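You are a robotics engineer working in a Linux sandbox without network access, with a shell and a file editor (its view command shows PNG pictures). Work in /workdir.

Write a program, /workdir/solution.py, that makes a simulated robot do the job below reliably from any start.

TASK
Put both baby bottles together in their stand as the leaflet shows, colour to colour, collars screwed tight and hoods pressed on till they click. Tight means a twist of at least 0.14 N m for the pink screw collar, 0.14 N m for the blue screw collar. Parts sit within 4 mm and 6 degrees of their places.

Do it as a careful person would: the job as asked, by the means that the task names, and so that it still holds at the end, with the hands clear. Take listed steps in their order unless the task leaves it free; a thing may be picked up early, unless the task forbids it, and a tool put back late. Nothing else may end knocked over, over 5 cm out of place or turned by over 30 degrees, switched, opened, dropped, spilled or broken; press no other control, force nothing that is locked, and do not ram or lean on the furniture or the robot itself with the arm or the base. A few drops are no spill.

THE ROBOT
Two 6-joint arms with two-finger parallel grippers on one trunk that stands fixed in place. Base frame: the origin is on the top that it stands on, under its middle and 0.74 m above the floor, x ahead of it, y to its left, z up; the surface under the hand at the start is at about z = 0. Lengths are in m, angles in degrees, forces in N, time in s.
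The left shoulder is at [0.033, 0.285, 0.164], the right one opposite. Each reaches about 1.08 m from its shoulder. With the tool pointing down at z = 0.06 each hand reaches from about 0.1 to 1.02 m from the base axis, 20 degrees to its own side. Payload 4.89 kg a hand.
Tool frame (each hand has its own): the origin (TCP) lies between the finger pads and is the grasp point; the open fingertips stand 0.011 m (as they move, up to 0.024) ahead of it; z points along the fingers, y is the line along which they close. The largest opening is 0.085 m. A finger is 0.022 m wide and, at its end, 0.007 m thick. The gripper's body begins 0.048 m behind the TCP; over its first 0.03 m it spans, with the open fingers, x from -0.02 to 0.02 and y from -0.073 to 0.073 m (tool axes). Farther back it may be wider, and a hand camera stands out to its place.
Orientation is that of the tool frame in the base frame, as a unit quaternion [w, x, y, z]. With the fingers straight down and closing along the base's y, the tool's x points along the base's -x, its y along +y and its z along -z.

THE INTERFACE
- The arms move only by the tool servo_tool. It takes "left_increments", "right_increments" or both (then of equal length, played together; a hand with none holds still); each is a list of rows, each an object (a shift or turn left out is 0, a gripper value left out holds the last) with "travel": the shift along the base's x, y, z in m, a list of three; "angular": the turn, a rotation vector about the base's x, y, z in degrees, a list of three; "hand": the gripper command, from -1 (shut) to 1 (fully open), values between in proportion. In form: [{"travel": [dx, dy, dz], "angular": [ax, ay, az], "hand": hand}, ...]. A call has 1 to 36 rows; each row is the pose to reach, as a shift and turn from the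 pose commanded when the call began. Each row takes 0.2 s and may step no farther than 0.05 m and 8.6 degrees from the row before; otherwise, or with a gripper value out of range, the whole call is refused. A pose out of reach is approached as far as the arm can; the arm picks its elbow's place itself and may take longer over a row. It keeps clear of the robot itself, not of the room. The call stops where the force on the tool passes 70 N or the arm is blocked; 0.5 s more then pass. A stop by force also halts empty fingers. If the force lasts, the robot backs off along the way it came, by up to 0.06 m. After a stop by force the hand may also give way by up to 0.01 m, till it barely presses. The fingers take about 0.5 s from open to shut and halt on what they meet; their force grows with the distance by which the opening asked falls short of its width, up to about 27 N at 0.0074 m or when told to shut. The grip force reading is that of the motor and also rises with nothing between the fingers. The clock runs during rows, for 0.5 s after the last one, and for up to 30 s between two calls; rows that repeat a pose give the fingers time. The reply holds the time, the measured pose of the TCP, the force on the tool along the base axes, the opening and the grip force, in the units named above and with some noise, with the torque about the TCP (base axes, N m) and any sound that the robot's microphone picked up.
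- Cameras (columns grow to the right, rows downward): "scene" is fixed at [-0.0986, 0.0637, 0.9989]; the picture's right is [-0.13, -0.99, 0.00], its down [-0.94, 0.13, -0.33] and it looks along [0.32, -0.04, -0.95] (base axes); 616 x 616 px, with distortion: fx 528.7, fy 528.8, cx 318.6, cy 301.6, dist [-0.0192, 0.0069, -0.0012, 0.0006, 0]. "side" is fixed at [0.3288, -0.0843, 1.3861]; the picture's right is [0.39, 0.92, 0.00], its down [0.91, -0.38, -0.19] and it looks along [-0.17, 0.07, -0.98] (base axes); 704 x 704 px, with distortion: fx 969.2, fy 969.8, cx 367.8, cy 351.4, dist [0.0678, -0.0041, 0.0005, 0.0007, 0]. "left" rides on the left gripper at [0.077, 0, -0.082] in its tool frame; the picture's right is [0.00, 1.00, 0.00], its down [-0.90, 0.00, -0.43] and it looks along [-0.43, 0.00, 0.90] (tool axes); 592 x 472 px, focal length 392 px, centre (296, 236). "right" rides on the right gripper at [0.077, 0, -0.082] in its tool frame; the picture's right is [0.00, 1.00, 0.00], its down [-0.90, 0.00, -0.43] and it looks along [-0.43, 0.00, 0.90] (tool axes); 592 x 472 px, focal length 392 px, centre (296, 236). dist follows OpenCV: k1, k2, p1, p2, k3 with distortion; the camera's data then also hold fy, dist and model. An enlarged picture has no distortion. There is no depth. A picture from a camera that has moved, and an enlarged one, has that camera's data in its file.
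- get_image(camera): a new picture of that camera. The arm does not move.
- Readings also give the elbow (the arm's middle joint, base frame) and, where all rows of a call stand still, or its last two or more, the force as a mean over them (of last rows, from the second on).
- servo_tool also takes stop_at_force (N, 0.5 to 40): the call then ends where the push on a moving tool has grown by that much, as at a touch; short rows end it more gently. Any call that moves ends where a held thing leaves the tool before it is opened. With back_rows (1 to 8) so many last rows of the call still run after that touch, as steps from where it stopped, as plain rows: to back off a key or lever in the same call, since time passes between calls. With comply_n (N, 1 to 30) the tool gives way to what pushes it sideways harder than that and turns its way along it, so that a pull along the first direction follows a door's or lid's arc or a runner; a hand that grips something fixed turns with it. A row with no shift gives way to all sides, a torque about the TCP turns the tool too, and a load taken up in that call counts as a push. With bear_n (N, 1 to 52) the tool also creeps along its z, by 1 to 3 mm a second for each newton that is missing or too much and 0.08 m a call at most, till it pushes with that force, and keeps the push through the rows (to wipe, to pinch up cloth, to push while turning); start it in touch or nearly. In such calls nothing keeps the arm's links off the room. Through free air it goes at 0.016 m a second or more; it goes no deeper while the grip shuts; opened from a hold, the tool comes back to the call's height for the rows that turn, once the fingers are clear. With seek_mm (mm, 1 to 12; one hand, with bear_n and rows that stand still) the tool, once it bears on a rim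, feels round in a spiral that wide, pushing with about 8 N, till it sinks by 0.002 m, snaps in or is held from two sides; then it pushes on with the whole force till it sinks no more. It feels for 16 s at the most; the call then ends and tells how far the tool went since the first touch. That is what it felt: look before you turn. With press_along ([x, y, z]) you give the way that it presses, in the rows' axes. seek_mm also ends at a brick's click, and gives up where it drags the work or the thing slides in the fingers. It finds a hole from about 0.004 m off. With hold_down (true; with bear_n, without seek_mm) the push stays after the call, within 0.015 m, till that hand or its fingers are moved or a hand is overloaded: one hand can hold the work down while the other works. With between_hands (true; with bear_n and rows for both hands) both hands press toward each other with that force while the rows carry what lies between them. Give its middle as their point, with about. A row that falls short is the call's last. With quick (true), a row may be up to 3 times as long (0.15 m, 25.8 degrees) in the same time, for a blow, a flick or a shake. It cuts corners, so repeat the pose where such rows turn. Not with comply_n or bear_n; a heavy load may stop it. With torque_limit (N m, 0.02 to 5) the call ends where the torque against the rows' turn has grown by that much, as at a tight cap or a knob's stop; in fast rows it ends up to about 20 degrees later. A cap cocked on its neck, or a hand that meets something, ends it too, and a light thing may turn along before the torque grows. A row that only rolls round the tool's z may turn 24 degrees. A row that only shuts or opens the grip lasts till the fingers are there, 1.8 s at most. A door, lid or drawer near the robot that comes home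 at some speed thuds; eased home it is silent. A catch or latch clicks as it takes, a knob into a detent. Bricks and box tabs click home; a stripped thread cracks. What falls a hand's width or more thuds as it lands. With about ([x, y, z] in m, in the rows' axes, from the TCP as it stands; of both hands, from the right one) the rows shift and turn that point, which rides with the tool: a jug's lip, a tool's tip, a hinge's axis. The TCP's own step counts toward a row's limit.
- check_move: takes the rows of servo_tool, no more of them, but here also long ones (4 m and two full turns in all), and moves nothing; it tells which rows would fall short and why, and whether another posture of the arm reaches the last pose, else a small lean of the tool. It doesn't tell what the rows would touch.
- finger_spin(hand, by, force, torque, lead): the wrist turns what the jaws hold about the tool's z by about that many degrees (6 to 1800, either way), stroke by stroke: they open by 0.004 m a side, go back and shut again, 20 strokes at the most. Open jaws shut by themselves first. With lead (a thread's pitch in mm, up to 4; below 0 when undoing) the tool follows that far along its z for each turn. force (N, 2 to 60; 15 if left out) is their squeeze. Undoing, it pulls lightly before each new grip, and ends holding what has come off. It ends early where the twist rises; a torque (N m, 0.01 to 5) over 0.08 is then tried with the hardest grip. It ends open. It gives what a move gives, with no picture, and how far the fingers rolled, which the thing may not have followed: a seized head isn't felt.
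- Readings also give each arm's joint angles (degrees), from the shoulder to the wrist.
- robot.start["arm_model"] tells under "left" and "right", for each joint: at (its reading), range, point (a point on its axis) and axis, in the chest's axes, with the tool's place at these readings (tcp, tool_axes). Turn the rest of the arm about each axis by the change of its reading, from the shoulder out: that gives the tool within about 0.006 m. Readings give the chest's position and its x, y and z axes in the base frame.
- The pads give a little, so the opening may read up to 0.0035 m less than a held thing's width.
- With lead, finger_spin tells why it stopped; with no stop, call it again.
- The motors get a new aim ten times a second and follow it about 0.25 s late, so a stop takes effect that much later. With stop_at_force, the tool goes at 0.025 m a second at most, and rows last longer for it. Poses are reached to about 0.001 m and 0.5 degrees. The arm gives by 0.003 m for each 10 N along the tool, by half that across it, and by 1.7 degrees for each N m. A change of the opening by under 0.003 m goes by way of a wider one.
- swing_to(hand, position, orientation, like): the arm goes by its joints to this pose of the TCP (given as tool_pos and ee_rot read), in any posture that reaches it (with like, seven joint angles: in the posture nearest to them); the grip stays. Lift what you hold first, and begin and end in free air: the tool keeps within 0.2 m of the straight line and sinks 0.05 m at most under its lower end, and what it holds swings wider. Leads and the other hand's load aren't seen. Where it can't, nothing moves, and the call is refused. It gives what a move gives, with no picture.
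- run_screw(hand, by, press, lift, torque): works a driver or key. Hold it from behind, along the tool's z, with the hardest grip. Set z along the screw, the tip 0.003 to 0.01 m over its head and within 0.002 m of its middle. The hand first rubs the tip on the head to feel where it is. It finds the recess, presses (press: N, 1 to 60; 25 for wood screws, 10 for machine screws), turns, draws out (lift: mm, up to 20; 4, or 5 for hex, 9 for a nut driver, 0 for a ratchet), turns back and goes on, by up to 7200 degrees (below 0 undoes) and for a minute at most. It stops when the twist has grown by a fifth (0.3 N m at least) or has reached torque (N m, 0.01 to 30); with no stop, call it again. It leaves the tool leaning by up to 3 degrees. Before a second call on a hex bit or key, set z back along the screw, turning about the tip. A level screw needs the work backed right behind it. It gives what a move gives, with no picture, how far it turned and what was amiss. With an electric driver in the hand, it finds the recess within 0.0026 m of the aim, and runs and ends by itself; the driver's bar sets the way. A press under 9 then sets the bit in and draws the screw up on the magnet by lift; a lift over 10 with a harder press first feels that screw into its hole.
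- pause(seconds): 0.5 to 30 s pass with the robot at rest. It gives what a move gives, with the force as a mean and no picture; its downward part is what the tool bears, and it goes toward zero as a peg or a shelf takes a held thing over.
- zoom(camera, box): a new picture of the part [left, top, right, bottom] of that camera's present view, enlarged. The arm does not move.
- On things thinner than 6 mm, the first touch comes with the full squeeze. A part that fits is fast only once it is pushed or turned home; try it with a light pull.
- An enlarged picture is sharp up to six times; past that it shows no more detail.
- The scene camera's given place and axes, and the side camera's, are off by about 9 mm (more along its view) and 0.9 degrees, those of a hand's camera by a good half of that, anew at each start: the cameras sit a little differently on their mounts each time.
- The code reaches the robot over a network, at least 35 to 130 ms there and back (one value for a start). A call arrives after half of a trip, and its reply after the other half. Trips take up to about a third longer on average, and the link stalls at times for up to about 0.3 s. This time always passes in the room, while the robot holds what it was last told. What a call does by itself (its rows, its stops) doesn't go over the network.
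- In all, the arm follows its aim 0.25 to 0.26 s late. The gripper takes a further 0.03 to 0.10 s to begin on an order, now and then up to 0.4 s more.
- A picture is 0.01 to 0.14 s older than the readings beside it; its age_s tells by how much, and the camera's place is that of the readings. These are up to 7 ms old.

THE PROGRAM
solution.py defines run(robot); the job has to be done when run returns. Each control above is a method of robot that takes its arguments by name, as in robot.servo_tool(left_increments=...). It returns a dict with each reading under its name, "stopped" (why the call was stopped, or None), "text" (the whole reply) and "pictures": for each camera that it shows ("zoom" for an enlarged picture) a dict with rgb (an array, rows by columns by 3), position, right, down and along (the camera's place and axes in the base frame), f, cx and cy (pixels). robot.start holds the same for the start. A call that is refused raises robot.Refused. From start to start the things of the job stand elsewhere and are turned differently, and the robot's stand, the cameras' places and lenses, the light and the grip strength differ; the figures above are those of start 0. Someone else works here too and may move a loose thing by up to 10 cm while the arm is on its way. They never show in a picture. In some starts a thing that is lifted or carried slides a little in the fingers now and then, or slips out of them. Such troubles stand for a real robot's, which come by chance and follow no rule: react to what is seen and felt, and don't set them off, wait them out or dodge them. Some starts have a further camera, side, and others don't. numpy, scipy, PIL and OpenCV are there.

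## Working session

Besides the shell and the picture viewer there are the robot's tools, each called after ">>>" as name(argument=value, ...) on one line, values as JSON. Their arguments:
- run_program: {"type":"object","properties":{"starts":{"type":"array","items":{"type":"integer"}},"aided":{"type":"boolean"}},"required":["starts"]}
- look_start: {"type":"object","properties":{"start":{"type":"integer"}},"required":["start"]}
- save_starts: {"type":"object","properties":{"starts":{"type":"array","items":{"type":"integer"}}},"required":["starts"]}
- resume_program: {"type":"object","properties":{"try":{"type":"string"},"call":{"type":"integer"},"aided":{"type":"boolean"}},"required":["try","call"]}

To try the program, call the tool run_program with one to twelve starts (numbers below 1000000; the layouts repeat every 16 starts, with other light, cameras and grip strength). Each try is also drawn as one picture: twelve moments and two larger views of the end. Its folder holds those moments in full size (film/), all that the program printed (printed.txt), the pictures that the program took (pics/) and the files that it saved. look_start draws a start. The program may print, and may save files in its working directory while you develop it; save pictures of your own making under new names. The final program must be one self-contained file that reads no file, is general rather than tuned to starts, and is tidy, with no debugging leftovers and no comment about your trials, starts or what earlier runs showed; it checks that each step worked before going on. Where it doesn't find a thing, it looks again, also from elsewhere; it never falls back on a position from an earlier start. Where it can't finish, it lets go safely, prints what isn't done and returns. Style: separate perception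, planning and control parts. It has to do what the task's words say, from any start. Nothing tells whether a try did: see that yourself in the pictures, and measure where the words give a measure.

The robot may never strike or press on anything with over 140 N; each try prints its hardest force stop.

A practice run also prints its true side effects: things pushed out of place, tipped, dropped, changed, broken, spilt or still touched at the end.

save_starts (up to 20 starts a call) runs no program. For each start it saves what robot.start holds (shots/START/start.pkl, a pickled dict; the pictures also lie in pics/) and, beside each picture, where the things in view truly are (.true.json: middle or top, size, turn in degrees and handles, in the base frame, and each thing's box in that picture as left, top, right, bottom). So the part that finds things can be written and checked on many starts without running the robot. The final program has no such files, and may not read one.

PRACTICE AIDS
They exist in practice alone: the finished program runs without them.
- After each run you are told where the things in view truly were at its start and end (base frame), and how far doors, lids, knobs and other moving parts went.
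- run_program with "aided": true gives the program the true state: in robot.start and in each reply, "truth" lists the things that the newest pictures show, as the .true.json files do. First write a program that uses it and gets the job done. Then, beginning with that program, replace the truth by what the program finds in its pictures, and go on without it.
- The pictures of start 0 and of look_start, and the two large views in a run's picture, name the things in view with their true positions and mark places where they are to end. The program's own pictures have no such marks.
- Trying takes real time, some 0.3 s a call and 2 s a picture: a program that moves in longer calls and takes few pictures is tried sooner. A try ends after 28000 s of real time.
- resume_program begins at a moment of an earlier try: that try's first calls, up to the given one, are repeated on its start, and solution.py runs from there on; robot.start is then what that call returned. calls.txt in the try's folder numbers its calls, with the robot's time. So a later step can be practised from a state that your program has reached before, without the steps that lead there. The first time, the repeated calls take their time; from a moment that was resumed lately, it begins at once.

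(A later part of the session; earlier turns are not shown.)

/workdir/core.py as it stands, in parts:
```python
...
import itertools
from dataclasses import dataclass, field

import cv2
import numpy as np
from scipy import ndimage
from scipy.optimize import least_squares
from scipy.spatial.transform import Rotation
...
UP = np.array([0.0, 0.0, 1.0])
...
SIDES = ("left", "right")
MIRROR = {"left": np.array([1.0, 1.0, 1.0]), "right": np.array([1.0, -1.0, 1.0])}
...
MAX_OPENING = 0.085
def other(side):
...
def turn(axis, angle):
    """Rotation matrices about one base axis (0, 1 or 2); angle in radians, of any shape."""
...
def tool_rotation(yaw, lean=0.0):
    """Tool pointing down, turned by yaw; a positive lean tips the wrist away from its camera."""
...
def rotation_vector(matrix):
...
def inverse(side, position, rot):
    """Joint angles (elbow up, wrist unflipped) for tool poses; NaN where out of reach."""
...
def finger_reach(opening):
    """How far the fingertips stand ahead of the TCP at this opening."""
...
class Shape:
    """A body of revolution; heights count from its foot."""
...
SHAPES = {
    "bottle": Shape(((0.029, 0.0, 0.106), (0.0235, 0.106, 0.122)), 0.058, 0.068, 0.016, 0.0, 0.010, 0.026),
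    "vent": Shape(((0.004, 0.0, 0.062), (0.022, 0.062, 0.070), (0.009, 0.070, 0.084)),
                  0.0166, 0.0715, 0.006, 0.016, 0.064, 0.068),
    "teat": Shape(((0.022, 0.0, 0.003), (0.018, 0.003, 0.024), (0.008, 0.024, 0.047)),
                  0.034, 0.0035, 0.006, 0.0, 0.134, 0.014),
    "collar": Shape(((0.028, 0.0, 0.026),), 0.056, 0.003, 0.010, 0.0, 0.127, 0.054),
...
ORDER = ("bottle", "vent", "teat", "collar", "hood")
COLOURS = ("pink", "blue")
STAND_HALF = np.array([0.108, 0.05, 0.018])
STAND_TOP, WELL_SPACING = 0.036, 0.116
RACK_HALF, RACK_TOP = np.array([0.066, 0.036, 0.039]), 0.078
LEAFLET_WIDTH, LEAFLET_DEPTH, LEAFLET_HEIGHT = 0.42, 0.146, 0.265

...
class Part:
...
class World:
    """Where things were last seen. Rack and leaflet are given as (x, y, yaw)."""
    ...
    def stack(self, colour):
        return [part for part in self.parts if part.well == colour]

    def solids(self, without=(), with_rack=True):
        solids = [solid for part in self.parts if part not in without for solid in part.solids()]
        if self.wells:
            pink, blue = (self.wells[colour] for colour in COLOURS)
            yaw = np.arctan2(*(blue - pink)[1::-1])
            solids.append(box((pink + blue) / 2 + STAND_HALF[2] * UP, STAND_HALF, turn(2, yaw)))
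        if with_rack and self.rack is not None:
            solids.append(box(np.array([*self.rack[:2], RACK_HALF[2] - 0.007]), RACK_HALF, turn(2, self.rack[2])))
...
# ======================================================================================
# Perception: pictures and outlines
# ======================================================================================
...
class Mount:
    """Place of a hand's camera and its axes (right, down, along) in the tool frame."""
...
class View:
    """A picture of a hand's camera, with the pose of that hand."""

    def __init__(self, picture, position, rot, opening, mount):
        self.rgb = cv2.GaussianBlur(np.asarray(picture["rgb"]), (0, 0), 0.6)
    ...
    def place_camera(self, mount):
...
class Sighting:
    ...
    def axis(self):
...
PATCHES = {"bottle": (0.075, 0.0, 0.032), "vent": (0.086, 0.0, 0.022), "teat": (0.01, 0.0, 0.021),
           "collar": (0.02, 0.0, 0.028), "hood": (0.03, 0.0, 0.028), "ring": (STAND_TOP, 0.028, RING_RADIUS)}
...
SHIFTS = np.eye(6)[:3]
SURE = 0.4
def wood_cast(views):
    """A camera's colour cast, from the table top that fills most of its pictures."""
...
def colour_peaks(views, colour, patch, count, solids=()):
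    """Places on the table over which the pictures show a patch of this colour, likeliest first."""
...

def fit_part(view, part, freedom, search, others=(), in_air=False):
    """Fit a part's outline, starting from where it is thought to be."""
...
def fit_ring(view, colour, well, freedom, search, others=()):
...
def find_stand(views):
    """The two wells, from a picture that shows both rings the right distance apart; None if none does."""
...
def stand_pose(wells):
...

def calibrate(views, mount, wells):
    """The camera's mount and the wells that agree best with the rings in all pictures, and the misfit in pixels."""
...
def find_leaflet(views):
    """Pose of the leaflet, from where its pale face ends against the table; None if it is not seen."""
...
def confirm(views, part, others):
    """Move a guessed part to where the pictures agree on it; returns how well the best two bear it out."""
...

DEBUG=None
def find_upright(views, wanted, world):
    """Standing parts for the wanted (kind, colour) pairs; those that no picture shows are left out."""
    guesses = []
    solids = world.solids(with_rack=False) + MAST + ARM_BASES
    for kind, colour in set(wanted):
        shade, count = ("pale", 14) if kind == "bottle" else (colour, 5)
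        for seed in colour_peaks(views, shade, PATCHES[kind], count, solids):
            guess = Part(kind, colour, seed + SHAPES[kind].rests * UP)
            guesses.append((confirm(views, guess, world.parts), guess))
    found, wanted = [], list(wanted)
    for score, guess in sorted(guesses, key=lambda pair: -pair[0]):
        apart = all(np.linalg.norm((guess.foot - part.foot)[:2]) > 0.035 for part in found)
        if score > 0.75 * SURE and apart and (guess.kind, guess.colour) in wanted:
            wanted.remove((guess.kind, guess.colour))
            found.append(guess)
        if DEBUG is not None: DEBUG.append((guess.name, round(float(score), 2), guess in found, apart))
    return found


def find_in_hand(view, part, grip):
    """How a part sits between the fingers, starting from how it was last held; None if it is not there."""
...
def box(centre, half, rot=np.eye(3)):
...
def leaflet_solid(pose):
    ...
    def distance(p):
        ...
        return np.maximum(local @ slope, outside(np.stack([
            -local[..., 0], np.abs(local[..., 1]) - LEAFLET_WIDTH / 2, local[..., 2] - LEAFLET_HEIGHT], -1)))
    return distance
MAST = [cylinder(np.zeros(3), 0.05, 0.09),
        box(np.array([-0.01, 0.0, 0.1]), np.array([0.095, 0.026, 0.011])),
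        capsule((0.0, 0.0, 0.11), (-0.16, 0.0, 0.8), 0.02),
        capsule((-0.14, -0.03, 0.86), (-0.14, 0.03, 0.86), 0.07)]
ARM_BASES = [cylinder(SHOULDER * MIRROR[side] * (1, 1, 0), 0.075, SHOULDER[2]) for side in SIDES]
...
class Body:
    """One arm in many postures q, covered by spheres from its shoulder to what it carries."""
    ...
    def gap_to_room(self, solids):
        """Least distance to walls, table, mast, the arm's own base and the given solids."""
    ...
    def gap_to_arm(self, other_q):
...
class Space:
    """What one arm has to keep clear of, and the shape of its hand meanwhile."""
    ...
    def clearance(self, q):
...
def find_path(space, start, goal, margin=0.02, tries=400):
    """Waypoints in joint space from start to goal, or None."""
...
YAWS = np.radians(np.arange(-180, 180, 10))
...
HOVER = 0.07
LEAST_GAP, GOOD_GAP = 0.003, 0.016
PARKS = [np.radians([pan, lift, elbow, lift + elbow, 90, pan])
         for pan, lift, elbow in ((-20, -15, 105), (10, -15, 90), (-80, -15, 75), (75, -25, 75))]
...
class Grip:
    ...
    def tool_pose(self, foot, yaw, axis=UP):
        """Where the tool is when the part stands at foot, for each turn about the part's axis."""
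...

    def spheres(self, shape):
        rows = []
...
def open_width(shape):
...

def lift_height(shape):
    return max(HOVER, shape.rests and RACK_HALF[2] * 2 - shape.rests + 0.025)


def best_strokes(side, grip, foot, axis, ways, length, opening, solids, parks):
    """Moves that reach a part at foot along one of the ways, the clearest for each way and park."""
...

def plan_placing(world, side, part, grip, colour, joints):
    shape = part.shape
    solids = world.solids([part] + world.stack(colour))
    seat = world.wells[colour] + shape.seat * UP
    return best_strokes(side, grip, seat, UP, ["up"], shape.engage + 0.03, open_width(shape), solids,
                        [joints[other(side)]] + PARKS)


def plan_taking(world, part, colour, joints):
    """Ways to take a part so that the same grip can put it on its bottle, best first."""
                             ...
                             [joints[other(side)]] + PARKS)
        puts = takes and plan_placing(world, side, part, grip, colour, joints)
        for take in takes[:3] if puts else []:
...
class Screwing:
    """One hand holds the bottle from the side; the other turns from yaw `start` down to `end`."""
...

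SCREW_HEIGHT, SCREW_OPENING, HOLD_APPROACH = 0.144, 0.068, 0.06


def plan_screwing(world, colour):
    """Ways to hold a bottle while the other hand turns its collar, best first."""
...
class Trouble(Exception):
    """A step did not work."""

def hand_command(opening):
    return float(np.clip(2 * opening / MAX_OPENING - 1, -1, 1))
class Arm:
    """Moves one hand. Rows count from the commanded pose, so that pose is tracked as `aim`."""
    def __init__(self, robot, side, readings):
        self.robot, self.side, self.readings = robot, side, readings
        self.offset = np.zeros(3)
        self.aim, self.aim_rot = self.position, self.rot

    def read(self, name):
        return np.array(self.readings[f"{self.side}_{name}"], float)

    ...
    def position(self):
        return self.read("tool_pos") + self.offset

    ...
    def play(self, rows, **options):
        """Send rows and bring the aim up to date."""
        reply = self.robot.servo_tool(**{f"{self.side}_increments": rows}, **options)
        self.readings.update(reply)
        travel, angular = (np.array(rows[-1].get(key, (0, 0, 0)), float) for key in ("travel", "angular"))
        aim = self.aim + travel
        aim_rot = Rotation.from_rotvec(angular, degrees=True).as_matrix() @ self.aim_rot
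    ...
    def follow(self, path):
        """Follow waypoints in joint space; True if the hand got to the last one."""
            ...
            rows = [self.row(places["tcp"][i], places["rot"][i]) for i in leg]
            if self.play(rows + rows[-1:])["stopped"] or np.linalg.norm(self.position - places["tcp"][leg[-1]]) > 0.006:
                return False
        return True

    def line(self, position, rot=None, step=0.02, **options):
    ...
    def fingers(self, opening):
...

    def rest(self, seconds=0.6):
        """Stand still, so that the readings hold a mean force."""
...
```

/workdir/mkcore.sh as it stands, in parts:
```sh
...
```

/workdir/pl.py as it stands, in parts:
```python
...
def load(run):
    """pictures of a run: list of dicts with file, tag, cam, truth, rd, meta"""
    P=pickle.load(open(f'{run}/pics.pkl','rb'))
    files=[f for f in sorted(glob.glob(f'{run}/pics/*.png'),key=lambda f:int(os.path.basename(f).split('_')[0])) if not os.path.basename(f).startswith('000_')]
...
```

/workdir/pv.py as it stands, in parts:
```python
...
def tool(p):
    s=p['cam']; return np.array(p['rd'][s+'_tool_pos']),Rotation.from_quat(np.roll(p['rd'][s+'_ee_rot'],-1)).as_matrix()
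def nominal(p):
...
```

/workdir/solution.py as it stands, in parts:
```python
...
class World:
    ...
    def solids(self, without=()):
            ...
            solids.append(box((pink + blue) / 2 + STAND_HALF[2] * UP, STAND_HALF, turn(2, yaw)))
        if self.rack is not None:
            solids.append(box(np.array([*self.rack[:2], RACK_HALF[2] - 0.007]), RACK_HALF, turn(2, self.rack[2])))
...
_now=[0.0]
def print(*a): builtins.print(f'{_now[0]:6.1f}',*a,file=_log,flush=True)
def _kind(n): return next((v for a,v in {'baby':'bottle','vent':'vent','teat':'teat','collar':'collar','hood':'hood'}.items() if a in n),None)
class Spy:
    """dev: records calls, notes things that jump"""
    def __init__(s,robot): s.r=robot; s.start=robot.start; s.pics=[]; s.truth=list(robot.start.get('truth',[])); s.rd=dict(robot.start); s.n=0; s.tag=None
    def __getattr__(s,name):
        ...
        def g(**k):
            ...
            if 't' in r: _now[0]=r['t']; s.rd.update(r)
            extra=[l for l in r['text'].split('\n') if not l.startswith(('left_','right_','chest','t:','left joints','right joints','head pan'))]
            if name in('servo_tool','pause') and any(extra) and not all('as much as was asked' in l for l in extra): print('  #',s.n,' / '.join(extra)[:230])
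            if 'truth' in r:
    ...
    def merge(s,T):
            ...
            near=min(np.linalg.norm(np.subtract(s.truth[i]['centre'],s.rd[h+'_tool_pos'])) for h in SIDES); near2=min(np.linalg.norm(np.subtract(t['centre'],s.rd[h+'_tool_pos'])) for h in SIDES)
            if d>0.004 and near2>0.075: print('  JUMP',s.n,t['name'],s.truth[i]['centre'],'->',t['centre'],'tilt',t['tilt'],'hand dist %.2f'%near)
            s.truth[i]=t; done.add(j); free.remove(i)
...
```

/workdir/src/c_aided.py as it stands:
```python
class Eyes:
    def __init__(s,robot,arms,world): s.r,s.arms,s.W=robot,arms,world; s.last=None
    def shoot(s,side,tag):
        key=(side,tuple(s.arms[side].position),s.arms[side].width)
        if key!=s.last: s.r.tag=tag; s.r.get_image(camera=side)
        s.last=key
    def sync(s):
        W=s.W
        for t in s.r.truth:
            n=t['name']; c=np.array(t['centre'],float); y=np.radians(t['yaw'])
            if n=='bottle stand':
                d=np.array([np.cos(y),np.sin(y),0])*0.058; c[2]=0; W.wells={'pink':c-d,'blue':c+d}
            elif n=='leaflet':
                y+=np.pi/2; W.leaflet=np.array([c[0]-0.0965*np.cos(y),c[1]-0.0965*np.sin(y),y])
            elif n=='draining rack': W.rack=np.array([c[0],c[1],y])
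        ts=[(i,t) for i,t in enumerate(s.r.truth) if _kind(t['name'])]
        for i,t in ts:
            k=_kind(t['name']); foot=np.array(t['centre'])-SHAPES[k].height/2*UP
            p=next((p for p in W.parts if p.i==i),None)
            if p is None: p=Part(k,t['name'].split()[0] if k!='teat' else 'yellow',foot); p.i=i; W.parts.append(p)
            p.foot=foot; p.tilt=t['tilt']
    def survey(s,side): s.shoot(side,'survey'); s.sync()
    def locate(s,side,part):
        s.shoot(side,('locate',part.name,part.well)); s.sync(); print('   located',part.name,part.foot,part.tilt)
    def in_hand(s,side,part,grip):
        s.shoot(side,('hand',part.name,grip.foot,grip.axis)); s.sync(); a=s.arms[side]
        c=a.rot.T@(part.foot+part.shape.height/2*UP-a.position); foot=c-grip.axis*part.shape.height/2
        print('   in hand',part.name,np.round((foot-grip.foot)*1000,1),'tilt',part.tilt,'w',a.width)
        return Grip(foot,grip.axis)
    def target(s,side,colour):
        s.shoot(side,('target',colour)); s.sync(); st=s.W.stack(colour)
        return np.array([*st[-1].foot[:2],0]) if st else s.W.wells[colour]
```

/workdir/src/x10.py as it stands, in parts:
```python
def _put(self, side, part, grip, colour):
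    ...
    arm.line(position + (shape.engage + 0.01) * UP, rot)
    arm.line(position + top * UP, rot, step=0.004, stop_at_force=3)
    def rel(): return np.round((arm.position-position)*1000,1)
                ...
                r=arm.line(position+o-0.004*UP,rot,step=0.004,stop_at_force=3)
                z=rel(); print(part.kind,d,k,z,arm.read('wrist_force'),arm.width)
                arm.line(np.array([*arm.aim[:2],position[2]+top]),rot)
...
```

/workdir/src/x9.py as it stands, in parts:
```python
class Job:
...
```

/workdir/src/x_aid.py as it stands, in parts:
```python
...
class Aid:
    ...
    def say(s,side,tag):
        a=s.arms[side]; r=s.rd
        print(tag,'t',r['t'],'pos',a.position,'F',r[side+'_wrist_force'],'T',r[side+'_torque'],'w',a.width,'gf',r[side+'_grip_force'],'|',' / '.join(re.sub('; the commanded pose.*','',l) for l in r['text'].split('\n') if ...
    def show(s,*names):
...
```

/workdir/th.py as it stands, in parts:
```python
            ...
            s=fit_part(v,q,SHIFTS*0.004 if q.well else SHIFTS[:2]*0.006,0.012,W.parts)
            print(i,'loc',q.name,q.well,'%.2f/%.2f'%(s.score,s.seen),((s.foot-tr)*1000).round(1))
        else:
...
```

```bash
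cd /workdir; python3 - <<'E'
p='/workdir/src/c2_find.py'; s=open(p).read()
a=s.index("DEBUG=None"); b=s.index("def find_in_hand")
s=s[:a]+'''def find_upright(views, wanted, world):
    """Standing parts for the wanted (kind, colour) pairs; those that no picture shows are left out."""
    solids = world.solids() + MAST + ARM_BASES
    guesses = []
    for kind, colour in set(wanted):
        shade, count = ("pale", 14) if kind == "bottle" else (colour, 5)
        for seed in colour_peaks(views, shade, PATCHES[kind], count, solids):
            guess = Part(kind, colour, seed + SHAPES[kind].rests * UP)
            guesses.append((confirm(views, guess, world.parts), guess))
    places, table, scores = [], {}, np.zeros((len(wanted), len(guesses)))
    for score, guess in sorted(guesses, key=lambda pair: -pair[0]):
        place = next((i for i, foot in enumerate(places) if np.linalg.norm((guess.foot - foot)[:2]) < 0.035), len(places))
        places[place:place + 1] = places[place:place + 1] or [guess.foot]
        for row, name in enumerate(wanted):
            if name == (guess.kind, guess.colour) and score > max(0.75 * SURE, scores[row, place]):
                scores[row, place], table[row, place] = score, guess
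    return [table[cell] for cell in zip(*linear_sum_assignment(-scores ** 2)) if cell in table]


'''+s[b:]
s=s.rstrip()+'''


class Eyes:
    """Takes pictures with the hands' cameras and keeps the world up to date with them."""

    def __init__(self, robot, arms, world):
        self.robot, self.arms, self.world = robot, arms, world
        self.casts = {side: np.zeros(2) for side in SIDES}
        self.mounts = {}
        for side, arm in arms.items():
            picture = robot.start["pictures"][side]
            axes = arm.rot.T @ np.column_stack([picture[name] for name in ("right", "down", "along")])
            self.mounts[side] = Mount((picture["position"] - arm.position) @ arm.rot, Rotation.from_matrix(axes).as_matrix())

    def look(self, side):
        arm = self.arms[side]
        view = View(self.robot.get_image(camera=side)["pictures"][side], arm.position, arm.rot, arm.width, self.mounts[side])
        view.cast = self.casts[side]
        return view

    def first_sight(self, side, views):
        """Learn a camera's colour cast and roughly where stand and leaflet are; True if the stand was seen."""
        self.casts[side] = wood_cast(views)
        for view in views:
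            view.cast = self.casts[side]
        if self.world.leaflet is None:
            self.world.leaflet = find_leaflet(views)
        self.world.wells = find_stand(views) or self.world.wells
        return bool(self.world.wells)

    def calibrate(self, side, views):
        mount, wells, misfit = calibrate(views, self.mounts[side], self.world.wells)
        if misfit > 1.0:
            return False
        self.mounts[side], self.world.wells = mount, wells
        for view in views:
            view.place_camera(mount)
        return True

    def take_stock(self, views):
        """Find everything anew in pictures from above; True if nothing is missing."""
        world = self.world
        leaflet, wells = find_leaflet(views), find_stand(views)
        if leaflet is not None:
            world.leaflet = leaflet
        if wells and max(np.linalg.norm(wells[colour] - world.wells[colour]) for colour in COLOURS) > 0.003:
            world.move_stand(wells)
        stacked = [part for part in world.parts if part.well]
        wanted = [(kind, OWN_COLOUR.get(kind, colour)) for kind in ORDER for colour in COLOURS if not world.has(kind, colour)]
        found = find_upright(views, wanted, World(world.wells, stacked, None, world.leaflet))
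        world.move_rack([part for part in found if part.in_rack])
        world.parts = stacked + found
        return len(found) == len(wanted) and world.leaflet is not None

    def locate(self, view, part):
        """Measure a standing part from near by; True if it is about where it was."""
        freedom = SHIFTS * 0.004 if part.well else SHIFTS[:2] * 0.006
        sighting = fit_part(view, part, freedom, 0.01, self.world.parts)
        if sighting.weight > SURE:
            part.foot = sighting.foot
        return sighting.weight > SURE

    def in_hand(self, view, part, grip):
        grip = find_in_hand(view, part, grip)
        if grip:
            grip.place(part, view.position, view.rot)
        return grip

    def target(self, view, colour):
        """What the next part has to meet, seen past the part in the hand: the well, or the top of its stack."""
        stack, parts = self.world.stack(colour), self.world.parts
        if len(stack) > 1:
            return fit_part(view, stack[-1], SHIFTS[:2] * 0.005, 0.01, parts)
        return fit_ring(view, colour, self.world.wells[colour], SHIFTS[:2] * 0.005, 0.01, parts)


'''
open(p,'w').write(s)

p='/workdir/src/a_head.py'; s=open(p).read()
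s=s.replace("import least_squares","import least_squares, linear_sum_assignment").replace("from dataclasses import dataclass, field\n","from dataclasses import dataclass, field\nfrom functools import partial\n")
open(p,'w').write(s)

p='/workdir/src/b2_parts.py'; s=open(p).read()
s=s.replace('''    "teat": Shape(((0.022, 0.0, 0.003), (0.018, 0.003, 0.024), (0.008, 0.024, 0.047)),
                  0.034, 0.0035, 0.006, 0.0, 0.134, 0.014),''','''    "teat": Shape(((0.022, 0.0, 0.003), (0.018, 0.003, 0.024), (0.008, 0.024, 0.047)),
                  0.0128, 0.029, 0.006, 0.0, 0.134, 0.016),''')
s=s.replace('''COLOURS = ("pink", "blue")
''','''COLOURS = ("pink", "blue")
OWN_COLOUR = {"vent": "green", "teat": "yellow"}
''')
s=s.replace('''RACK_HALF, RACK_TOP = np.array([0.066, 0.036, 0.039]), 0.078
''','''RACK_HALF, RACK_TOP, RACK_SPACING = np.array([0.066, 0.036, 0.039]), 0.078, 0.076
''')
s=s.replace('''    def solids(self, without=(), with_rack=True):''','''    def has(self, kind, colour):
        return any(part.kind == kind for part in self.stack(colour))

    def loose(self, kind, colour):
        """The parts of this kind that could still go on the bottle of this colour."""
        return [part for part in self.parts
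                if part.well is None and (part.kind, part.colour) == (kind, OWN_COLOUR.get(kind, colour))]

    def move_stand(self, wells):
        for part in self.parts:
            if part.well:
                part.foot = part.foot + wells[part.well] - self.wells[part.well]
        self.wells = wells

    def move_rack(self, vents):
        """Place the rack by the vent tubes that hang in it."""
        if len(vents) == 2:
            first, second = (vent.foot[:2] for vent in vents)
            self.rack = np.array([*(first + second) / 2, np.arctan2(*(second - first)[::-1])])
        elif vents and self.rack is not None:
            holes = self.rack[:2] + np.outer((-0.5, 0.5), RACK_SPACING * turn(2, self.rack[2])[:2, 0])
            self.rack[:2] += min(vents[0].foot[:2] - holes, key=np.linalg.norm)

    def solids(self, without=()):''').replace("if with_rack and self.rack","if self.rack")
s=s.replace('''        return [part for part in self.parts if part.well == colour]''','''        return sorted((part for part in self.parts if part.well == colour), key=lambda part: ORDER.index(part.kind))''')
s=s.replace('''            pink, blue = (self.wells[colour] for colour in COLOURS)
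            yaw = np.arctan2(*(blue - pink)[1::-1])
            solids.append(box((pink + blue) / 2 + STAND_HALF[2] * UP, STAND_HALF, turn(2, yaw)))''','''            x, y, yaw = stand_pose(self.wells)
            solids.append(box(np.array([x, y, STAND_HALF[2]]), STAND_HALF, turn(2, yaw)))''')
open(p,'w').write(s)

p='/workdir/src/d_plan.py'; s=open(p).read()
s=s.replace('''-local[..., 0], np.abs(local[..., 1]) - LEAFLET_WIDTH / 2, local[..., 2] - LEAFLET_HEIGHT], -1)))''','''-local[..., 0], np.abs(local[..., 1]) - LEAFLET_WIDTH / 2, local[..., 2] - LEAFLET_HEIGHT], -1))) - 0.003''')
s=s.replace('''    def spheres(self, shape):''','''    def place(self, part, position, rot):
        """Note where the part is while the tool has this pose."""
        part.foot, part.axis = position + rot @ self.foot, rot @ self.axis

    def spheres(self, shape):''')
s=s.replace('''def lift_height(shape):
    return max(HOVER, shape.rests and RACK_HALF[2] * 2 - shape.rests + 0.025)
''','''def near_height(shape):
    """How far back from its grasp the hand has its fingertips just over a part."""
    return shape.height - shape.floor + 0.008


def hover_height(shape):
    return max(HOVER, near_height(shape) + 0.025, shape.rests and RACK_TOP - shape.rests + 0.025)
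''').replace("lift_height","hover_height")
s=s.replace('''def plan_placing(world, side, part, grip, colour, joints):
    shape = part.shape
    solids = world.solids([part] + world.stack(colour))
    seat = world.wells[colour] + shape.seat * UP
    return best_strokes(side, grip, seat, UP, ["up"], shape.engage + 0.03, open_width(shape), solids,
                        [joints[other(side)]] + PARKS)
''','''def plan_placing(world, side, part, grip, foot, joints, beneath=()):
    """Ways to lower a held part till it stands at foot, best first."""
    shape = part.shape
    return best_strokes(side, grip, foot, UP, ["up"], shape.engage + 0.035, open_width(shape),
                        world.solids([part, *beneath]), [joints[other(side)]] + PARKS)
''')
s=s.replace("puts = takes and plan_placing(world, side, part, grip, colour, joints)","puts = takes and plan_placing(world, side, part, grip, world.wells[colour] + shape.seat * UP, joints, world.stack(colour))")
a=s.index("SCREW_HEIGHT, SCREW_OPENING")
s=s[:a]+'''SCREW_HEIGHT, SCREW_OPENING, HOLD_OPENING, HOLD_APPROACH = 0.144, 0.07, 0.08, 0.055
HOLDS = ((-45, 0.056), (-50, 0.056), (-55, 0.058), (-60, 0.06), (-68, 0.07),
         (55, 0.056), (60, 0.056), (66, 0.058), (72, 0.062), (80, 0.075), (88, 0.088), (95, 0.088))


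def plan_screwing(world, colour):
    """Ways to hold a bottle while the other hand turns its collar, best first."""
    well = world.wells[colour]
    solids = world.solids(world.stack(colour))
    plans = []
    for holder in SIDES:
        q_turning = inverse(other(holder), well + SCREW_HEIGHT * UP, tool_rotation(YAWS))
        turning = Body(other(holder), q_turning, SCREW_OPENING)
        turning_room = turning.gap_to_room(solids)
        for lean, height in HOLDS:
            rot = tool_rotation(np.radians(np.arange(-180, 180, 5)), np.radians(lean))
            position = well + height * UP - 0.003 * rot[:, :, 2]
            q = inverse(holder, position - np.linspace(0, HOLD_APPROACH, 3)[:, None, None] * rot[:, :, 2], rot)
            room = Body(holder, q, HOLD_OPENING).gap_to_room(solids).min(0)
            for i in np.nonzero(room > LEAST_GAP)[0]:
                gaps = np.minimum(turning_room, turning.gap_to_arm(q[0, i]) + 0.008)
                for steps in (15, 12, 9, 6):
                    window = (np.arange(len(YAWS))[:, None] + np.arange(steps + 1)) % len(YAWS)
                    smooth = np.all(np.abs(np.diff(q_turning[window, 5])) < 1, axis=1)
                    gap = np.where(smooth, gaps[window].min(1), -1)
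                    j = np.argmax(np.minimum(gap, 0.03) + 0.1 * gaps[window].mean(1))
                    if gap[j] > LEAST_GAP:
                        merit = min(gap[j], room[i], GOOD_GAP) + 0.1 * min(room[i], 0.03) + 0.0003 * steps
                        plans.append(Screwing(holder, position[i], rot[i], YAWS[j] + np.radians(10 * steps), YAWS[j], merit))
    return sorted(plans, key=lambda plan: -plan.merit)


'''
open(p,'w').write(s)

p='/workdir/src/e_ctl.py'; s=open(p).read()
s=s.replace('''        self.offset = np.zeros(3)
        self.aim, self.aim_rot = self.position, self.rot
''','''        self.aim, self.aim_rot = self.position, self.rot
        self.in_the_clear = self.aim, self.aim_rot
        self.sounds = ""
''').replace(' + self.offset','')
s=s.replace('''        self.readings.update(reply)
        travel''','''        self.readings.update(reply)
        self.sounds += str(reply.get("heard") or "")
        travel''')
s=s.replace('''            if self.play(rows + rows[-1:])["stopped"] or np.linalg.norm(self.position - places["tcp"][leg[-1]]) > 0.006:
                return False
''','''            stopped = self.play(rows + rows[-1:])["stopped"]
            self.in_the_clear = self.aim, self.aim_rot
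            if stopped or np.linalg.norm(self.position - places["tcp"][leg[-1]]) > 0.006:
                return False
''')
a=s.index("    def rest(self")
s=s[:a]+'''    def back_off(self):
        """Go straight back to where the last way through free air ended."""
        if np.linalg.norm(self.in_the_clear[0] - self.aim) > 0.003:
            self.line(*self.in_the_clear, step=0.012)

    def roll(self, angle, degrees_per_row, travel, **options):
        """Turn the tool clockwise about the vertical; returns how far it turned and whether it was stopped."""
        count = min(36, int(abs(np.degrees(angle)) / degrees_per_row) + 1)
        before = self.rot
        reply = self.play([{"travel": (travel * t).tolist(), "angular": [0.0, 0.0, -np.degrees(angle) * t]}
                           for t in np.arange(1, count + 1) / count], **options)
        return -rotation_vector(self.rot @ before.T)[2], bool(reply["stopped"])


'''
open(p,'w').write(s)
E
cat > src/f_job.py <<'E'
# ======================================================================================
# Control: the job
# ======================================================================================
# Poses (x, y, yaw, lean) from which the left hand looks down on the table, round after round.
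LOOKOUTS = (((0.16, 0.08, 60, 0), (0.1, 0.08, 30, 10), (0.16, 0.26, -90, 10)),
            ((0.22, 0.2, 0, 10), (0.28, 0.3, -40, 0), (0.28, 0.12, -130, 0)),
            ((0.2, 0.0, -20, 0), (0.3, 0.2, 80, 0), (0.32, 0.42, -90, 0)))
LOOKOUT_HEIGHT = 0.36
ASIDES = np.array([(0, 0, 0), (0, 0, 0), (1, 0, 0), (-1, 0, 0), (0, 1, 0), (0, -1, 0)]) * 0.0012
HOME = 0.003
THREAD_PITCH, SNUG, TIGHT, TIGHT_FOOT = 0.004, 0.12, 0.3, 0.119
TRIES = 6


@dataclass
class Load:
    """A part in a hand, and where it was taken from."""
    arm: Arm
    part: Part
    grip: Grip
    origin: np.ndarray


class Job:
    def __init__(self, robot):
        self.readings = dict(robot.start)
        self.arms = {side: Arm(robot, side, self.readings) for side in SIDES}
        self.world = World()
        self.eyes = Eyes(robot, self.arms, self.world)
        self.load = None
        self.tight = set()

    @property
    def joints(self):
        return {side: arm.joints for side, arm in self.arms.items()}

    # ---- getting about

    def travel(self, side, goal):
        """Bring an arm to a posture by a clear path."""
        arm = self.arms[side]
        load = self.load if self.load and self.load.arm is arm else None
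        for margin in (0.025, 0.012, 0.006):
            if np.abs(goal - arm.joints).max() < 0.003:
                return
            space = Space(side, self.world.solids([load.part] if load else []), self.arms[other(side)].joints,
                          arm.width, load and load.grip.spheres(load.part.shape))
            path = find_path(space, arm.joints, goal, margin) if np.all(np.isfinite(goal)) else None
            if path:
                arrived = arm.follow(path)
                if load:
                    self.check_load()
                if arrived:
                    return
                if self.readings["stopped"]:
                    raise Trouble(f"the {side} arm was stopped on its way: {self.readings['stopped']}")
        raise NoWay(f"no clear path for the {side} arm")

    def go(self, side, position, rot):
        self.travel(side, inverse(side, position, rot))

    def make_room(self, side, park):
        """Have the other arm wait where a move of this one needs it."""
        try:
            self.travel(other(side), park)
        except NoWay:
            self.travel(side, PARKS[0])
            self.travel(other(side), park)

    def park(self):
        self.make_room("left", PARKS[0])
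        self.travel("left", PARKS[0])

    # ---- looking round

    def look_from(self, side, poses):
        """Pictures from those of the tool poses that the arm can get to."""
        views = []
        for position, rot in poses:
            try:
                self.go(side, position, rot)
            except NoWay:
                continue
            views.append(self.eyes.look(side))
        return views

    def look_round(self, side, lookouts):
        m = MIRROR[side]
        self.arms[side].fingers(MAX_OPENING)
        self.make_room(side, PARKS[0])
        return self.look_from(side, [(np.array([x, y, LOOKOUT_HEIGHT]) * m, tool_rotation(np.radians(yaw) * m[1], np.radians(lean)))
                                     for x, y, yaw, lean in lookouts])

    def get_bearings(self, side):
        """Find the stand and calibrate this hand's camera on its rings; returns the pictures from above."""
        for lookouts in (LOOKOUTS[0], *LOOKOUTS):
            views = self.look_round(side, lookouts)
            if views and self.eyes.first_sight(side, views):
                over = np.mean(list(self.world.wells.values()), 0) + (0.02, 0.0, 0.17)
                near = self.look_from(side, [(over, tool_rotation(np.radians(yaw) * MIRROR[side][1])) for yaw in (-100, 80)])
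                if self.eyes.calibrate(side, views + near):
                    return views
        raise Trouble(f"the {side} hand's camera does not find the stand")

    def take_stock(self, views=()):
        """Look round, from more and more places, till all things are found."""
        views = list(views)
        for lookouts in LOOKOUTS[bool(views):]:
            if views and self.eyes.take_stock(views):
                return
            views += [view for side in SIDES for view in self.look_round(side, lookouts)]
        self.eyes.take_stock(views)

    # ---- taking a part

    def approach(self, part, colour):
        """Bring the open fingers just over a part, and see twice that it is there; returns the move."""
        moves = plan_taking(self.world, part, colour, self.joints)
        if not moves:
            raise Trouble(f"no way to grasp the {part.name}")
        move, shape = moves[0], part.shape
        arm = self.arms[move.side]
        self.make_room(move.side, move.park)
        arm.fingers(open_width(shape))
        position, rot = move.grip.tool_pose(part.foot, move.yaw, part.axis)
        self.go(move.side, position + hover_height(shape) * move.way_out, rot)
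        for leeway in (0.008, 0.002):
            before = part.foot
            if not self.eyes.locate(self.eyes.look(move.side), part) or np.linalg.norm(part.foot - before) > leeway:
                raise Trouble(f"the {part.name} is no longer where it was")
            if leeway > 0.002:
                position, rot = move.grip.tool_pose(part.foot, move.yaw, part.axis)
                arm.line(position + near_height(shape) * move.way_out, rot)
        return move

    def take(self, part, colour):
        move, shape = self.approach(part, colour), part.shape
        arm = self.arms[move.side]
        position, rot = move.grip.tool_pose(part.foot, move.yaw, part.axis)
        if arm.line(position, rot, step=0.004, stop_at_force=5)["stopped"]:
            raise Trouble(f"the fingers met something on their way to the {part.name}")
        arm.fingers(0.0)
        if abs(arm.width - shape.width) > 0.004:
            raise Trouble(f"the fingers closed to {arm.width:.3f} m on the {part.name}")
        self.load = Load(arm, part, move.grip, part.foot)
        arm.line(position + 0.008 * UP)
        self.check_load()
        arm.line(position + 0.008 * UP + hover_height(shape) * move.way_out)
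        self.check_load()
        arm.in_the_clear = arm.aim, arm.aim_rot
        self.see_load(self.eyes.look(move.side))

    def check_load(self):
        load = self.load
        load.grip.place(load.part, load.arm.position, load.arm.rot)
        if abs(load.arm.width - load.part.shape.width) > 0.006:
            self.load = None
            self.world.parts.remove(load.part)
            raise Trouble(f"the {load.part.name} slipped out of the fingers")

    def see_load(self, view):
        """Measure how the part sits in the fingers; True if it was seen there."""
        grip = self.eyes.in_hand(view, self.load.part, self.load.grip)
        self.load.grip = grip or self.load.grip
        return grip is not None

    # ---- putting a part on

    def line_up(self, colour):
        """Bring the held part over its place, by one picture that shows both; returns the tool pose at its seat."""
        arm, part = self.load.arm, self.load.part
        stack = self.world.stack(colour)
        seat = np.array([*(stack[-1].foot if len(stack) > 1 else self.world.wells[colour])[:2], part.shape.seat])
        moves = plan_placing(self.world, arm.side, part, self.load.grip, seat, self.joints, stack)
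        if not moves:
            raise Trouble(f"no way to put the {part.name} on")
        self.make_room(arm.side, moves[0].park)
        above = (part.shape.engage + 0.035) * UP
        best = None
        for aside in (0.012, 0.04, 0.0):
            position, rot = self.load.grip.tool_pose(seat, moves[0].yaw)
            for view in self.look_from(arm.side, [(position + above - aside * rot[:, 0] * (1, 1, 0), rot)]):
                if self.see_load(view):
                    target = self.eyes.target(view, colour)
                    best = target if best is None or target.weight > best.weight else best
            if best and best.weight > 0.65:
                break
        if best is None or best.weight < SURE:
            raise Trouble(f"the {part.name} and its place cannot be made out")
        seat[:2] = best.foot[:2]
        position, rot = self.load.grip.tool_pose(seat, moves[0].yaw)
        self.go(arm.side, position + above, rot)
        return seat, position, rot

    def slide_home(self, position, rot):
        """Lower the held part to its seat, a little to either side if it catches on an edge; True if it got there."""
        arm, part = self.load.arm, self.load.part
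        height, arm.sounds = part.shape.engage + 0.008, ""
        for aside in ASIDES:
            arm.line(position + aside + height * UP, rot)
            arm.line(position + aside - 0.005 * UP, rot, step=0.002, stop_at_force=4)
            if part.kind == "collar" and arm.position[2] - position[2] > HOME:
                arm.play([{}] * 10, bear_n=6)
            if part.kind == "hood" and arm.position[2] - position[2] < HOME + 0.001 and not arm.sounds:
                arm.line(arm.aim - 0.01 * UP, step=0.002, stop_at_force=14)
            self.check_load()
            height = arm.position[2] - position[2]
            if "snap" in arm.sounds or height < HOME:
                return True
            before = part.foot
            if part.kind != "hood" and self.see_load(self.eyes.look(arm.side)):
                if part.foot[2] < part.shape.seat + HOME:
                    return True
                if np.linalg.norm((part.foot - before)[:2]) > 0.0015:
                    break
            height += 0.004
        arm.line(position + (part.shape.engage + 0.035) * UP, rot, step=0.01)
        self.check_load()
        return False

    def let_go(self, foot):
        arm, part = self.load.arm, self.load.part
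        arm.fingers(open_width(part.shape))
        self.load = None
        part.foot, part.axis = foot, UP.copy()
        arm.line(arm.aim + hover_height(part.shape) * UP)
        arm.in_the_clear = arm.aim, arm.aim_rot

    def fit(self, kind, colour):
        """Take a part, put it on the bottle of this colour and see that it sits there."""
        loose = self.world.loose(kind, colour)
        if not loose:
            raise Trouble(f"no {kind} for the {colour} bottle is in sight")
        part = min(loose, key=lambda part: np.linalg.norm(part.foot - self.world.wells[colour]))
        self.take(part, colour)
        arm = self.load.arm
        for _ in range(3):
            seat, position, rot = self.line_up(colour)
            if self.slide_home(position, rot):
                break
        else:
            raise Trouble(f"the {part.name} does not go home")
        clicked = "snap" in arm.sounds
        self.let_go(seat)
        part.well = colour
        if kind == "hood" and not clicked:
            self.press_on(arm, part)
        if not self.eyes.locate(self.eyes.look(arm.side), part) or np.linalg.norm(part.foot - seat) > 0.004:
            part.well = None
            raise Trouble(f"the {part.name} does not sit on the {colour} bottle")

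    def press_on(self, arm, hood):
        """Press a hood down with the shut fingers."""
        top = hood.foot + (hood.shape.height + finger_reach(0.0)) * UP
        rot = tool_rotation(np.arctan2(-arm.rot[0, 1], arm.rot[1, 1]))
        arm.fingers(0.0)
        self.go(arm.side, top + 0.03 * UP, rot)
        arm.line(top - 0.015 * UP, step=0.002, stop_at_force=30)
        arm.back_off()
        arm.fingers(open_width(hood.shape))

    def set_down(self):
        """Put the held part back where it was taken from."""
        arm, part, origin = self.load.arm, self.load.part, self.load.origin
        moves = plan_placing(self.world, arm.side, part, self.load.grip, origin, self.joints)
        if not moves:
            raise NoWay(f"no way to set the {part.name} down")
        position, rot = self.load.grip.tool_pose(origin, moves[0].yaw)
        self.make_room(arm.side, moves[0].park)
        self.go(arm.side, position + hover_height(part.shape) * UP, rot)
        arm.line(position - 0.004 * UP, rot, step=0.003, stop_at_force=4)
        self.check_load()
        self.let_go(origin)

    # ---- screwing

    def tighten(self, colour):
        """Hold a bottle with one hand and screw its collar tight with the other."""
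        plans = plan_screwing(self.world, colour)
        if not plans:
            raise Trouble(f"no way to hold the {colour} bottle")
        plan, collar = plans[0], self.world.stack(colour)[-1]
        holder, turner = self.arms[plan.holder], self.arms[other(plan.holder)]
        well = self.world.wells[colour]
        self.make_room(holder.side, PARKS[0])
        holder.fingers(HOLD_OPENING)
        self.go(holder.side, plan.position - HOLD_APPROACH * plan.rot[:, 2], plan.rot)
        turner.fingers(open_width(collar.shape))
        self.go(turner.side, well + (SCREW_HEIGHT + HOVER) * UP, tool_rotation(plan.start))
        if holder.line(plan.position + self.see_collar(turner, collar) - well, step=0.004, stop_at_force=5)["stopped"]:
            raise Trouble(f"the fingers met something on their way to the {colour} bottle")
        self.grasp(holder, SHAPES["bottle"])
        centre = self.see_collar(turner, collar) + SCREW_HEIGHT * UP
        if turner.line(centre, step=0.004, stop_at_force=5)["stopped"]:
            raise Trouble(f"the fingers met something on their way to the {collar.name}")
        self.screw(turner, centre, plan.start - plan.end)
        turner.fingers(open_width(collar.shape))
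        turner.line(centre + HOVER * UP)
        turner.in_the_clear = turner.aim, turner.aim_rot
        collar.foot = np.array([*collar.foot[:2], TIGHT_FOOT + 0.002])
        self.see_collar(turner, collar)
        if collar.foot[2] > TIGHT_FOOT + 0.004:
            raise Trouble(f"the {collar.name} has jammed before it was down")
        self.tight.add(colour)
        holder.fingers(HOLD_OPENING)
        holder.back_off()

    def see_collar(self, arm, collar):
        """The point of the table under a collar's axis, which has to be over its well."""
        well = self.world.wells[collar.well]
        if not self.eyes.locate(self.eyes.look(arm.side), collar) or np.linalg.norm((collar.foot - well)[:2]) > 0.008:
            raise Trouble(f"the {collar.name} is no longer where it was")
        return collar.foot * (1, 1, 0)

    def grasp(self, arm, shape):
        arm.fingers(0.0)
        if abs(arm.width - shape.width) > 0.005:
            raise Trouble(f"the {arm.side} fingers closed to {arm.width:.3f} m instead of {shape.width:.3f} m")

    def screw(self, arm, centre, stroke):
        """Turn the collar stroke by stroke till it is snug, then slowly, from a fresh grip, till it is tight."""
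        total, snug = 0.0, False
        while total < 8 * np.pi:
            self.grasp(arm, SHAPES["collar"])
            angle, pace, limit = (np.radians(35), 1, TIGHT) if snug else (stroke, 5, SNUG)
            turned, stopped = arm.roll(angle, pace, -THREAD_PITCH * angle / (2 * np.pi) * UP, torque_limit=limit)
            if stopped and snug:
                return
            total, snug = total + turned, stopped
            arm.fingers(SCREW_OPENING)
            arm.roll(-turned, 22, centre - arm.aim)
        raise Trouble("the collar turns without getting tight")

    # ---- the whole job

    def open_steps(self):
        """What the leaflet's first unfinished step still asks for, as pairs of words and action."""
        for kind in ORDER:
            steps = [(f"put the {kind} of the {colour} bottle in place", partial(self.fit, kind, colour))
                     for colour in COLOURS if not self.world.has(kind, colour)]
            if kind == "collar" and not steps:
                steps = [(f"screw the {colour} collar tight", partial(self.tighten, colour))
                         for colour in COLOURS if colour not in self.tight]
            if steps:
                return steps
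        return []

    def free_hands(self):
        """Back both hands out of whatever they were at, and set down what one of them holds."""
        for arm in sorted(self.arms.values(), key=lambda arm: -arm.position[2]):
            if not (self.load and self.load.arm is arm):
                arm.fingers(min(MAX_OPENING, arm.width + 0.015))
            arm.back_off()
        if self.load:
            self.set_down()

    def assemble(self):
        for arm in self.arms.values():
            arm.line(np.array([*arm.aim[:2], LOOKOUT_HEIGHT + 0.01]), step=0.035)
        self.park()
        self.take_stock([view for side in SIDES for view in self.get_bearings(side)])
        failures = 0
        while steps := self.open_steps():
            try:
                if failures:
                    self.free_hands()
                    self.take_stock()
                    steps = self.open_steps() or steps
                steps[failures // 2 % len(steps)][1]()
                failures = 0
            except Trouble:
                failures += 1
                if failures == TRIES:
                    raise


def run(robot):
    job = Job(robot)
    try:
        job.assemble()
    except (Trouble, robot.Refused) as trouble:
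        print(f"Stopped: {trouble}. Not done: {'; '.join(words for words, _ in job.open_steps())}, and the steps after that.")
    for finish in (job.free_hands, job.park):
        try:
            finish()
        except (Trouble, robot.Refused) as trouble:
            print(f"The hands could not be cleared: {trouble}.")
E
python3 - <<'E'
p='/workdir/src/e_ctl.py'; s=open(p).read()
s=s.replace('''def hand_command''','''class NoWay(Trouble):
    """No clear path was found; nothing has been touched."""


def hand_command''')
open(p,'w').write(s)
E
cat > src/z_dev.py <<'E'


import builtins,pickle,copy,sys,traceback,time as _time
np.set_printoptions(precision=4,suppress=True,linewidth=200)
_log=open('log.txt','w')
_now=[0.0]
def log(*a): builtins.print(f'{_now[0]:6.1f}',*a,file=_log,flush=True)
def _kind(n): return next((v for a,v in {'baby':'bottle','vent':'vent','teat':'teat','collar':'collar','hood':'hood'}.items() if a in n),None)
def mm(x): return np.round(np.asarray(x)*1000,1)
class Spy:
    """dev: records calls, notes things that jump"""
    def __init__(s,robot): s.r=robot; s.start=robot.start; s.pics=[]; s.truth=list(robot.start.get('truth',[])); s.rd=dict(robot.start); s.n=0; s.tag=None; s.job=None
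    def __getattr__(s,name):
        if name=='Refused': return s.r.Refused
        f=getattr(s.r,name)
        def g(**k):
            r=f(**k); s.n+=1
            if 't' in r: _now[0]=r['t']; s.rd.update(r)
            extra=[l for l in r['text'].split('\n') if not l.startswith(('left_','right_','chest','t:','left joints','right joints','head pan'))]
            if name in('servo_tool','pause') and any(extra) and not all(('as much as was asked' in l or 'torque grew' in l) for l in extra): log('  #',s.n,' / '.join(l for l in extra if 'as much as was asked' not in l)[:200])
            if 'truth' in r: s.merge(r['truth'])
            if r['pictures']:
                fr=sys._getframe(1); names=[]
                while fr and len(names)<6: names.append(fr.f_code.co_name); fr=fr.f_back
                J=s.job; cam=k.get('camera')
                state=dict(mount=(J.eyes.mounts[cam].place,J.eyes.mounts[cam].axes),cast=J.eyes.casts[cam],wells=dict(J.world.wells),rack=J.world.rack,leaflet=J.world.leaflet,parts=[(p.kind,p.colour,p.foot.copy(),p.axis.copy(),p.well) for p in J.world.parts],load=J.load and (J.world.parts.index(J.load.part),J.load.grip.foot,J.load.grip.axis)) if cam in SIDES else None
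                s.pics.append(dict(n=s.n,t=_now[0],tag='survey' if 'get_bearings' in names or 'look_round' in names else names[1:4],cam=cam,state=state,meta={c:{a:b for a,b in p.items() if a!='rgb'} for c,p in r['pictures'].items()},truth=[dict(t) for t in s.truth],rd={a:b for a,b in s.rd.items() if a.startswith(('left_','right_'))}))
                pickle.dump(s.pics,open('pics.pkl','wb'))
            return r
        return g
    def merge(s,T):
        free=list(range(len(s.truth)))
        pairs=sorted((np.linalg.norm(np.subtract(t['centre'],s.truth[i]['centre'])),j,i) for j,t in enumerate(T) for i in free if s.truth[i]['name']==t['name'])
        done=set()
        for d,j,i in pairs:
            if j in done or i not in free: continue
            t=T[j]
            twins=sum(o['name']==t['name'] for o in s.truth)
            if d>0.03 and twins<2 and _kind(t['name']) in('vent','teat'): continue
            near2=min(np.linalg.norm(np.subtract(t['centre'],s.rd[h+'_tool_pos'])) for h in SIDES)
            if d>0.004 and near2>0.075: log('  JUMP',s.n,t['name'],s.truth[i]['centre'],'->',t['centre'],'tilt',t['tilt'],'hand dist %.2f'%near2)
            s.truth[i]=t; done.add(j); free.remove(i)
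        s.truth+= [t for j,t in enumerate(T) if j not in done]
    def err(s,part):
        c=part.foot+part.axis*part.shape.height/2
        T=[t for t in s.truth if _kind(t['name'])==part.kind and (part.colour not in COLOURS or part.colour in t['name'])]
        if not T: return ''
        t=min(T,key=lambda t:np.linalg.norm(c-t['centre'])); return f"err {mm(c-t['centre'])} tilt {np.degrees(np.arccos(min(1,part.axis[2]))):.1f}({t['tilt']})"
def wrap(owner,name,after=None,before=None):
    f=owner[name] if isinstance(owner,dict) else getattr(owner,name)
    def g(*a,**k):
        if before: before(*a,**k)
        r=f(*a,**k)
        if after: after(r,*a,**k)
        return r
    if isinstance(owner,dict): owner[name]=g
    else: setattr(owner,name,g)
_run=run
def run(robot):
    spy=Spy(robot); t0=_time.time(); G=globals(); last={}
    wrap(Job,'__init__',lambda r,J,_:setattr(spy,'job',J))
    wrap(G,'fit_part',lambda r,*a,**k:last.update(s=r,best=max(last.get('best',0),r.score)))
    def sc(): return '%.2f/%.2f'%(last['s'].score,last['s'].seen)
    Trouble.__init__=lambda self,m:(Exception.__init__(self,m),log('TROUBLE',spy.n,m))[0]
    wrap(G,'calibrate',lambda r,*a:log('calibrate misfit %.2f'%r[2]))
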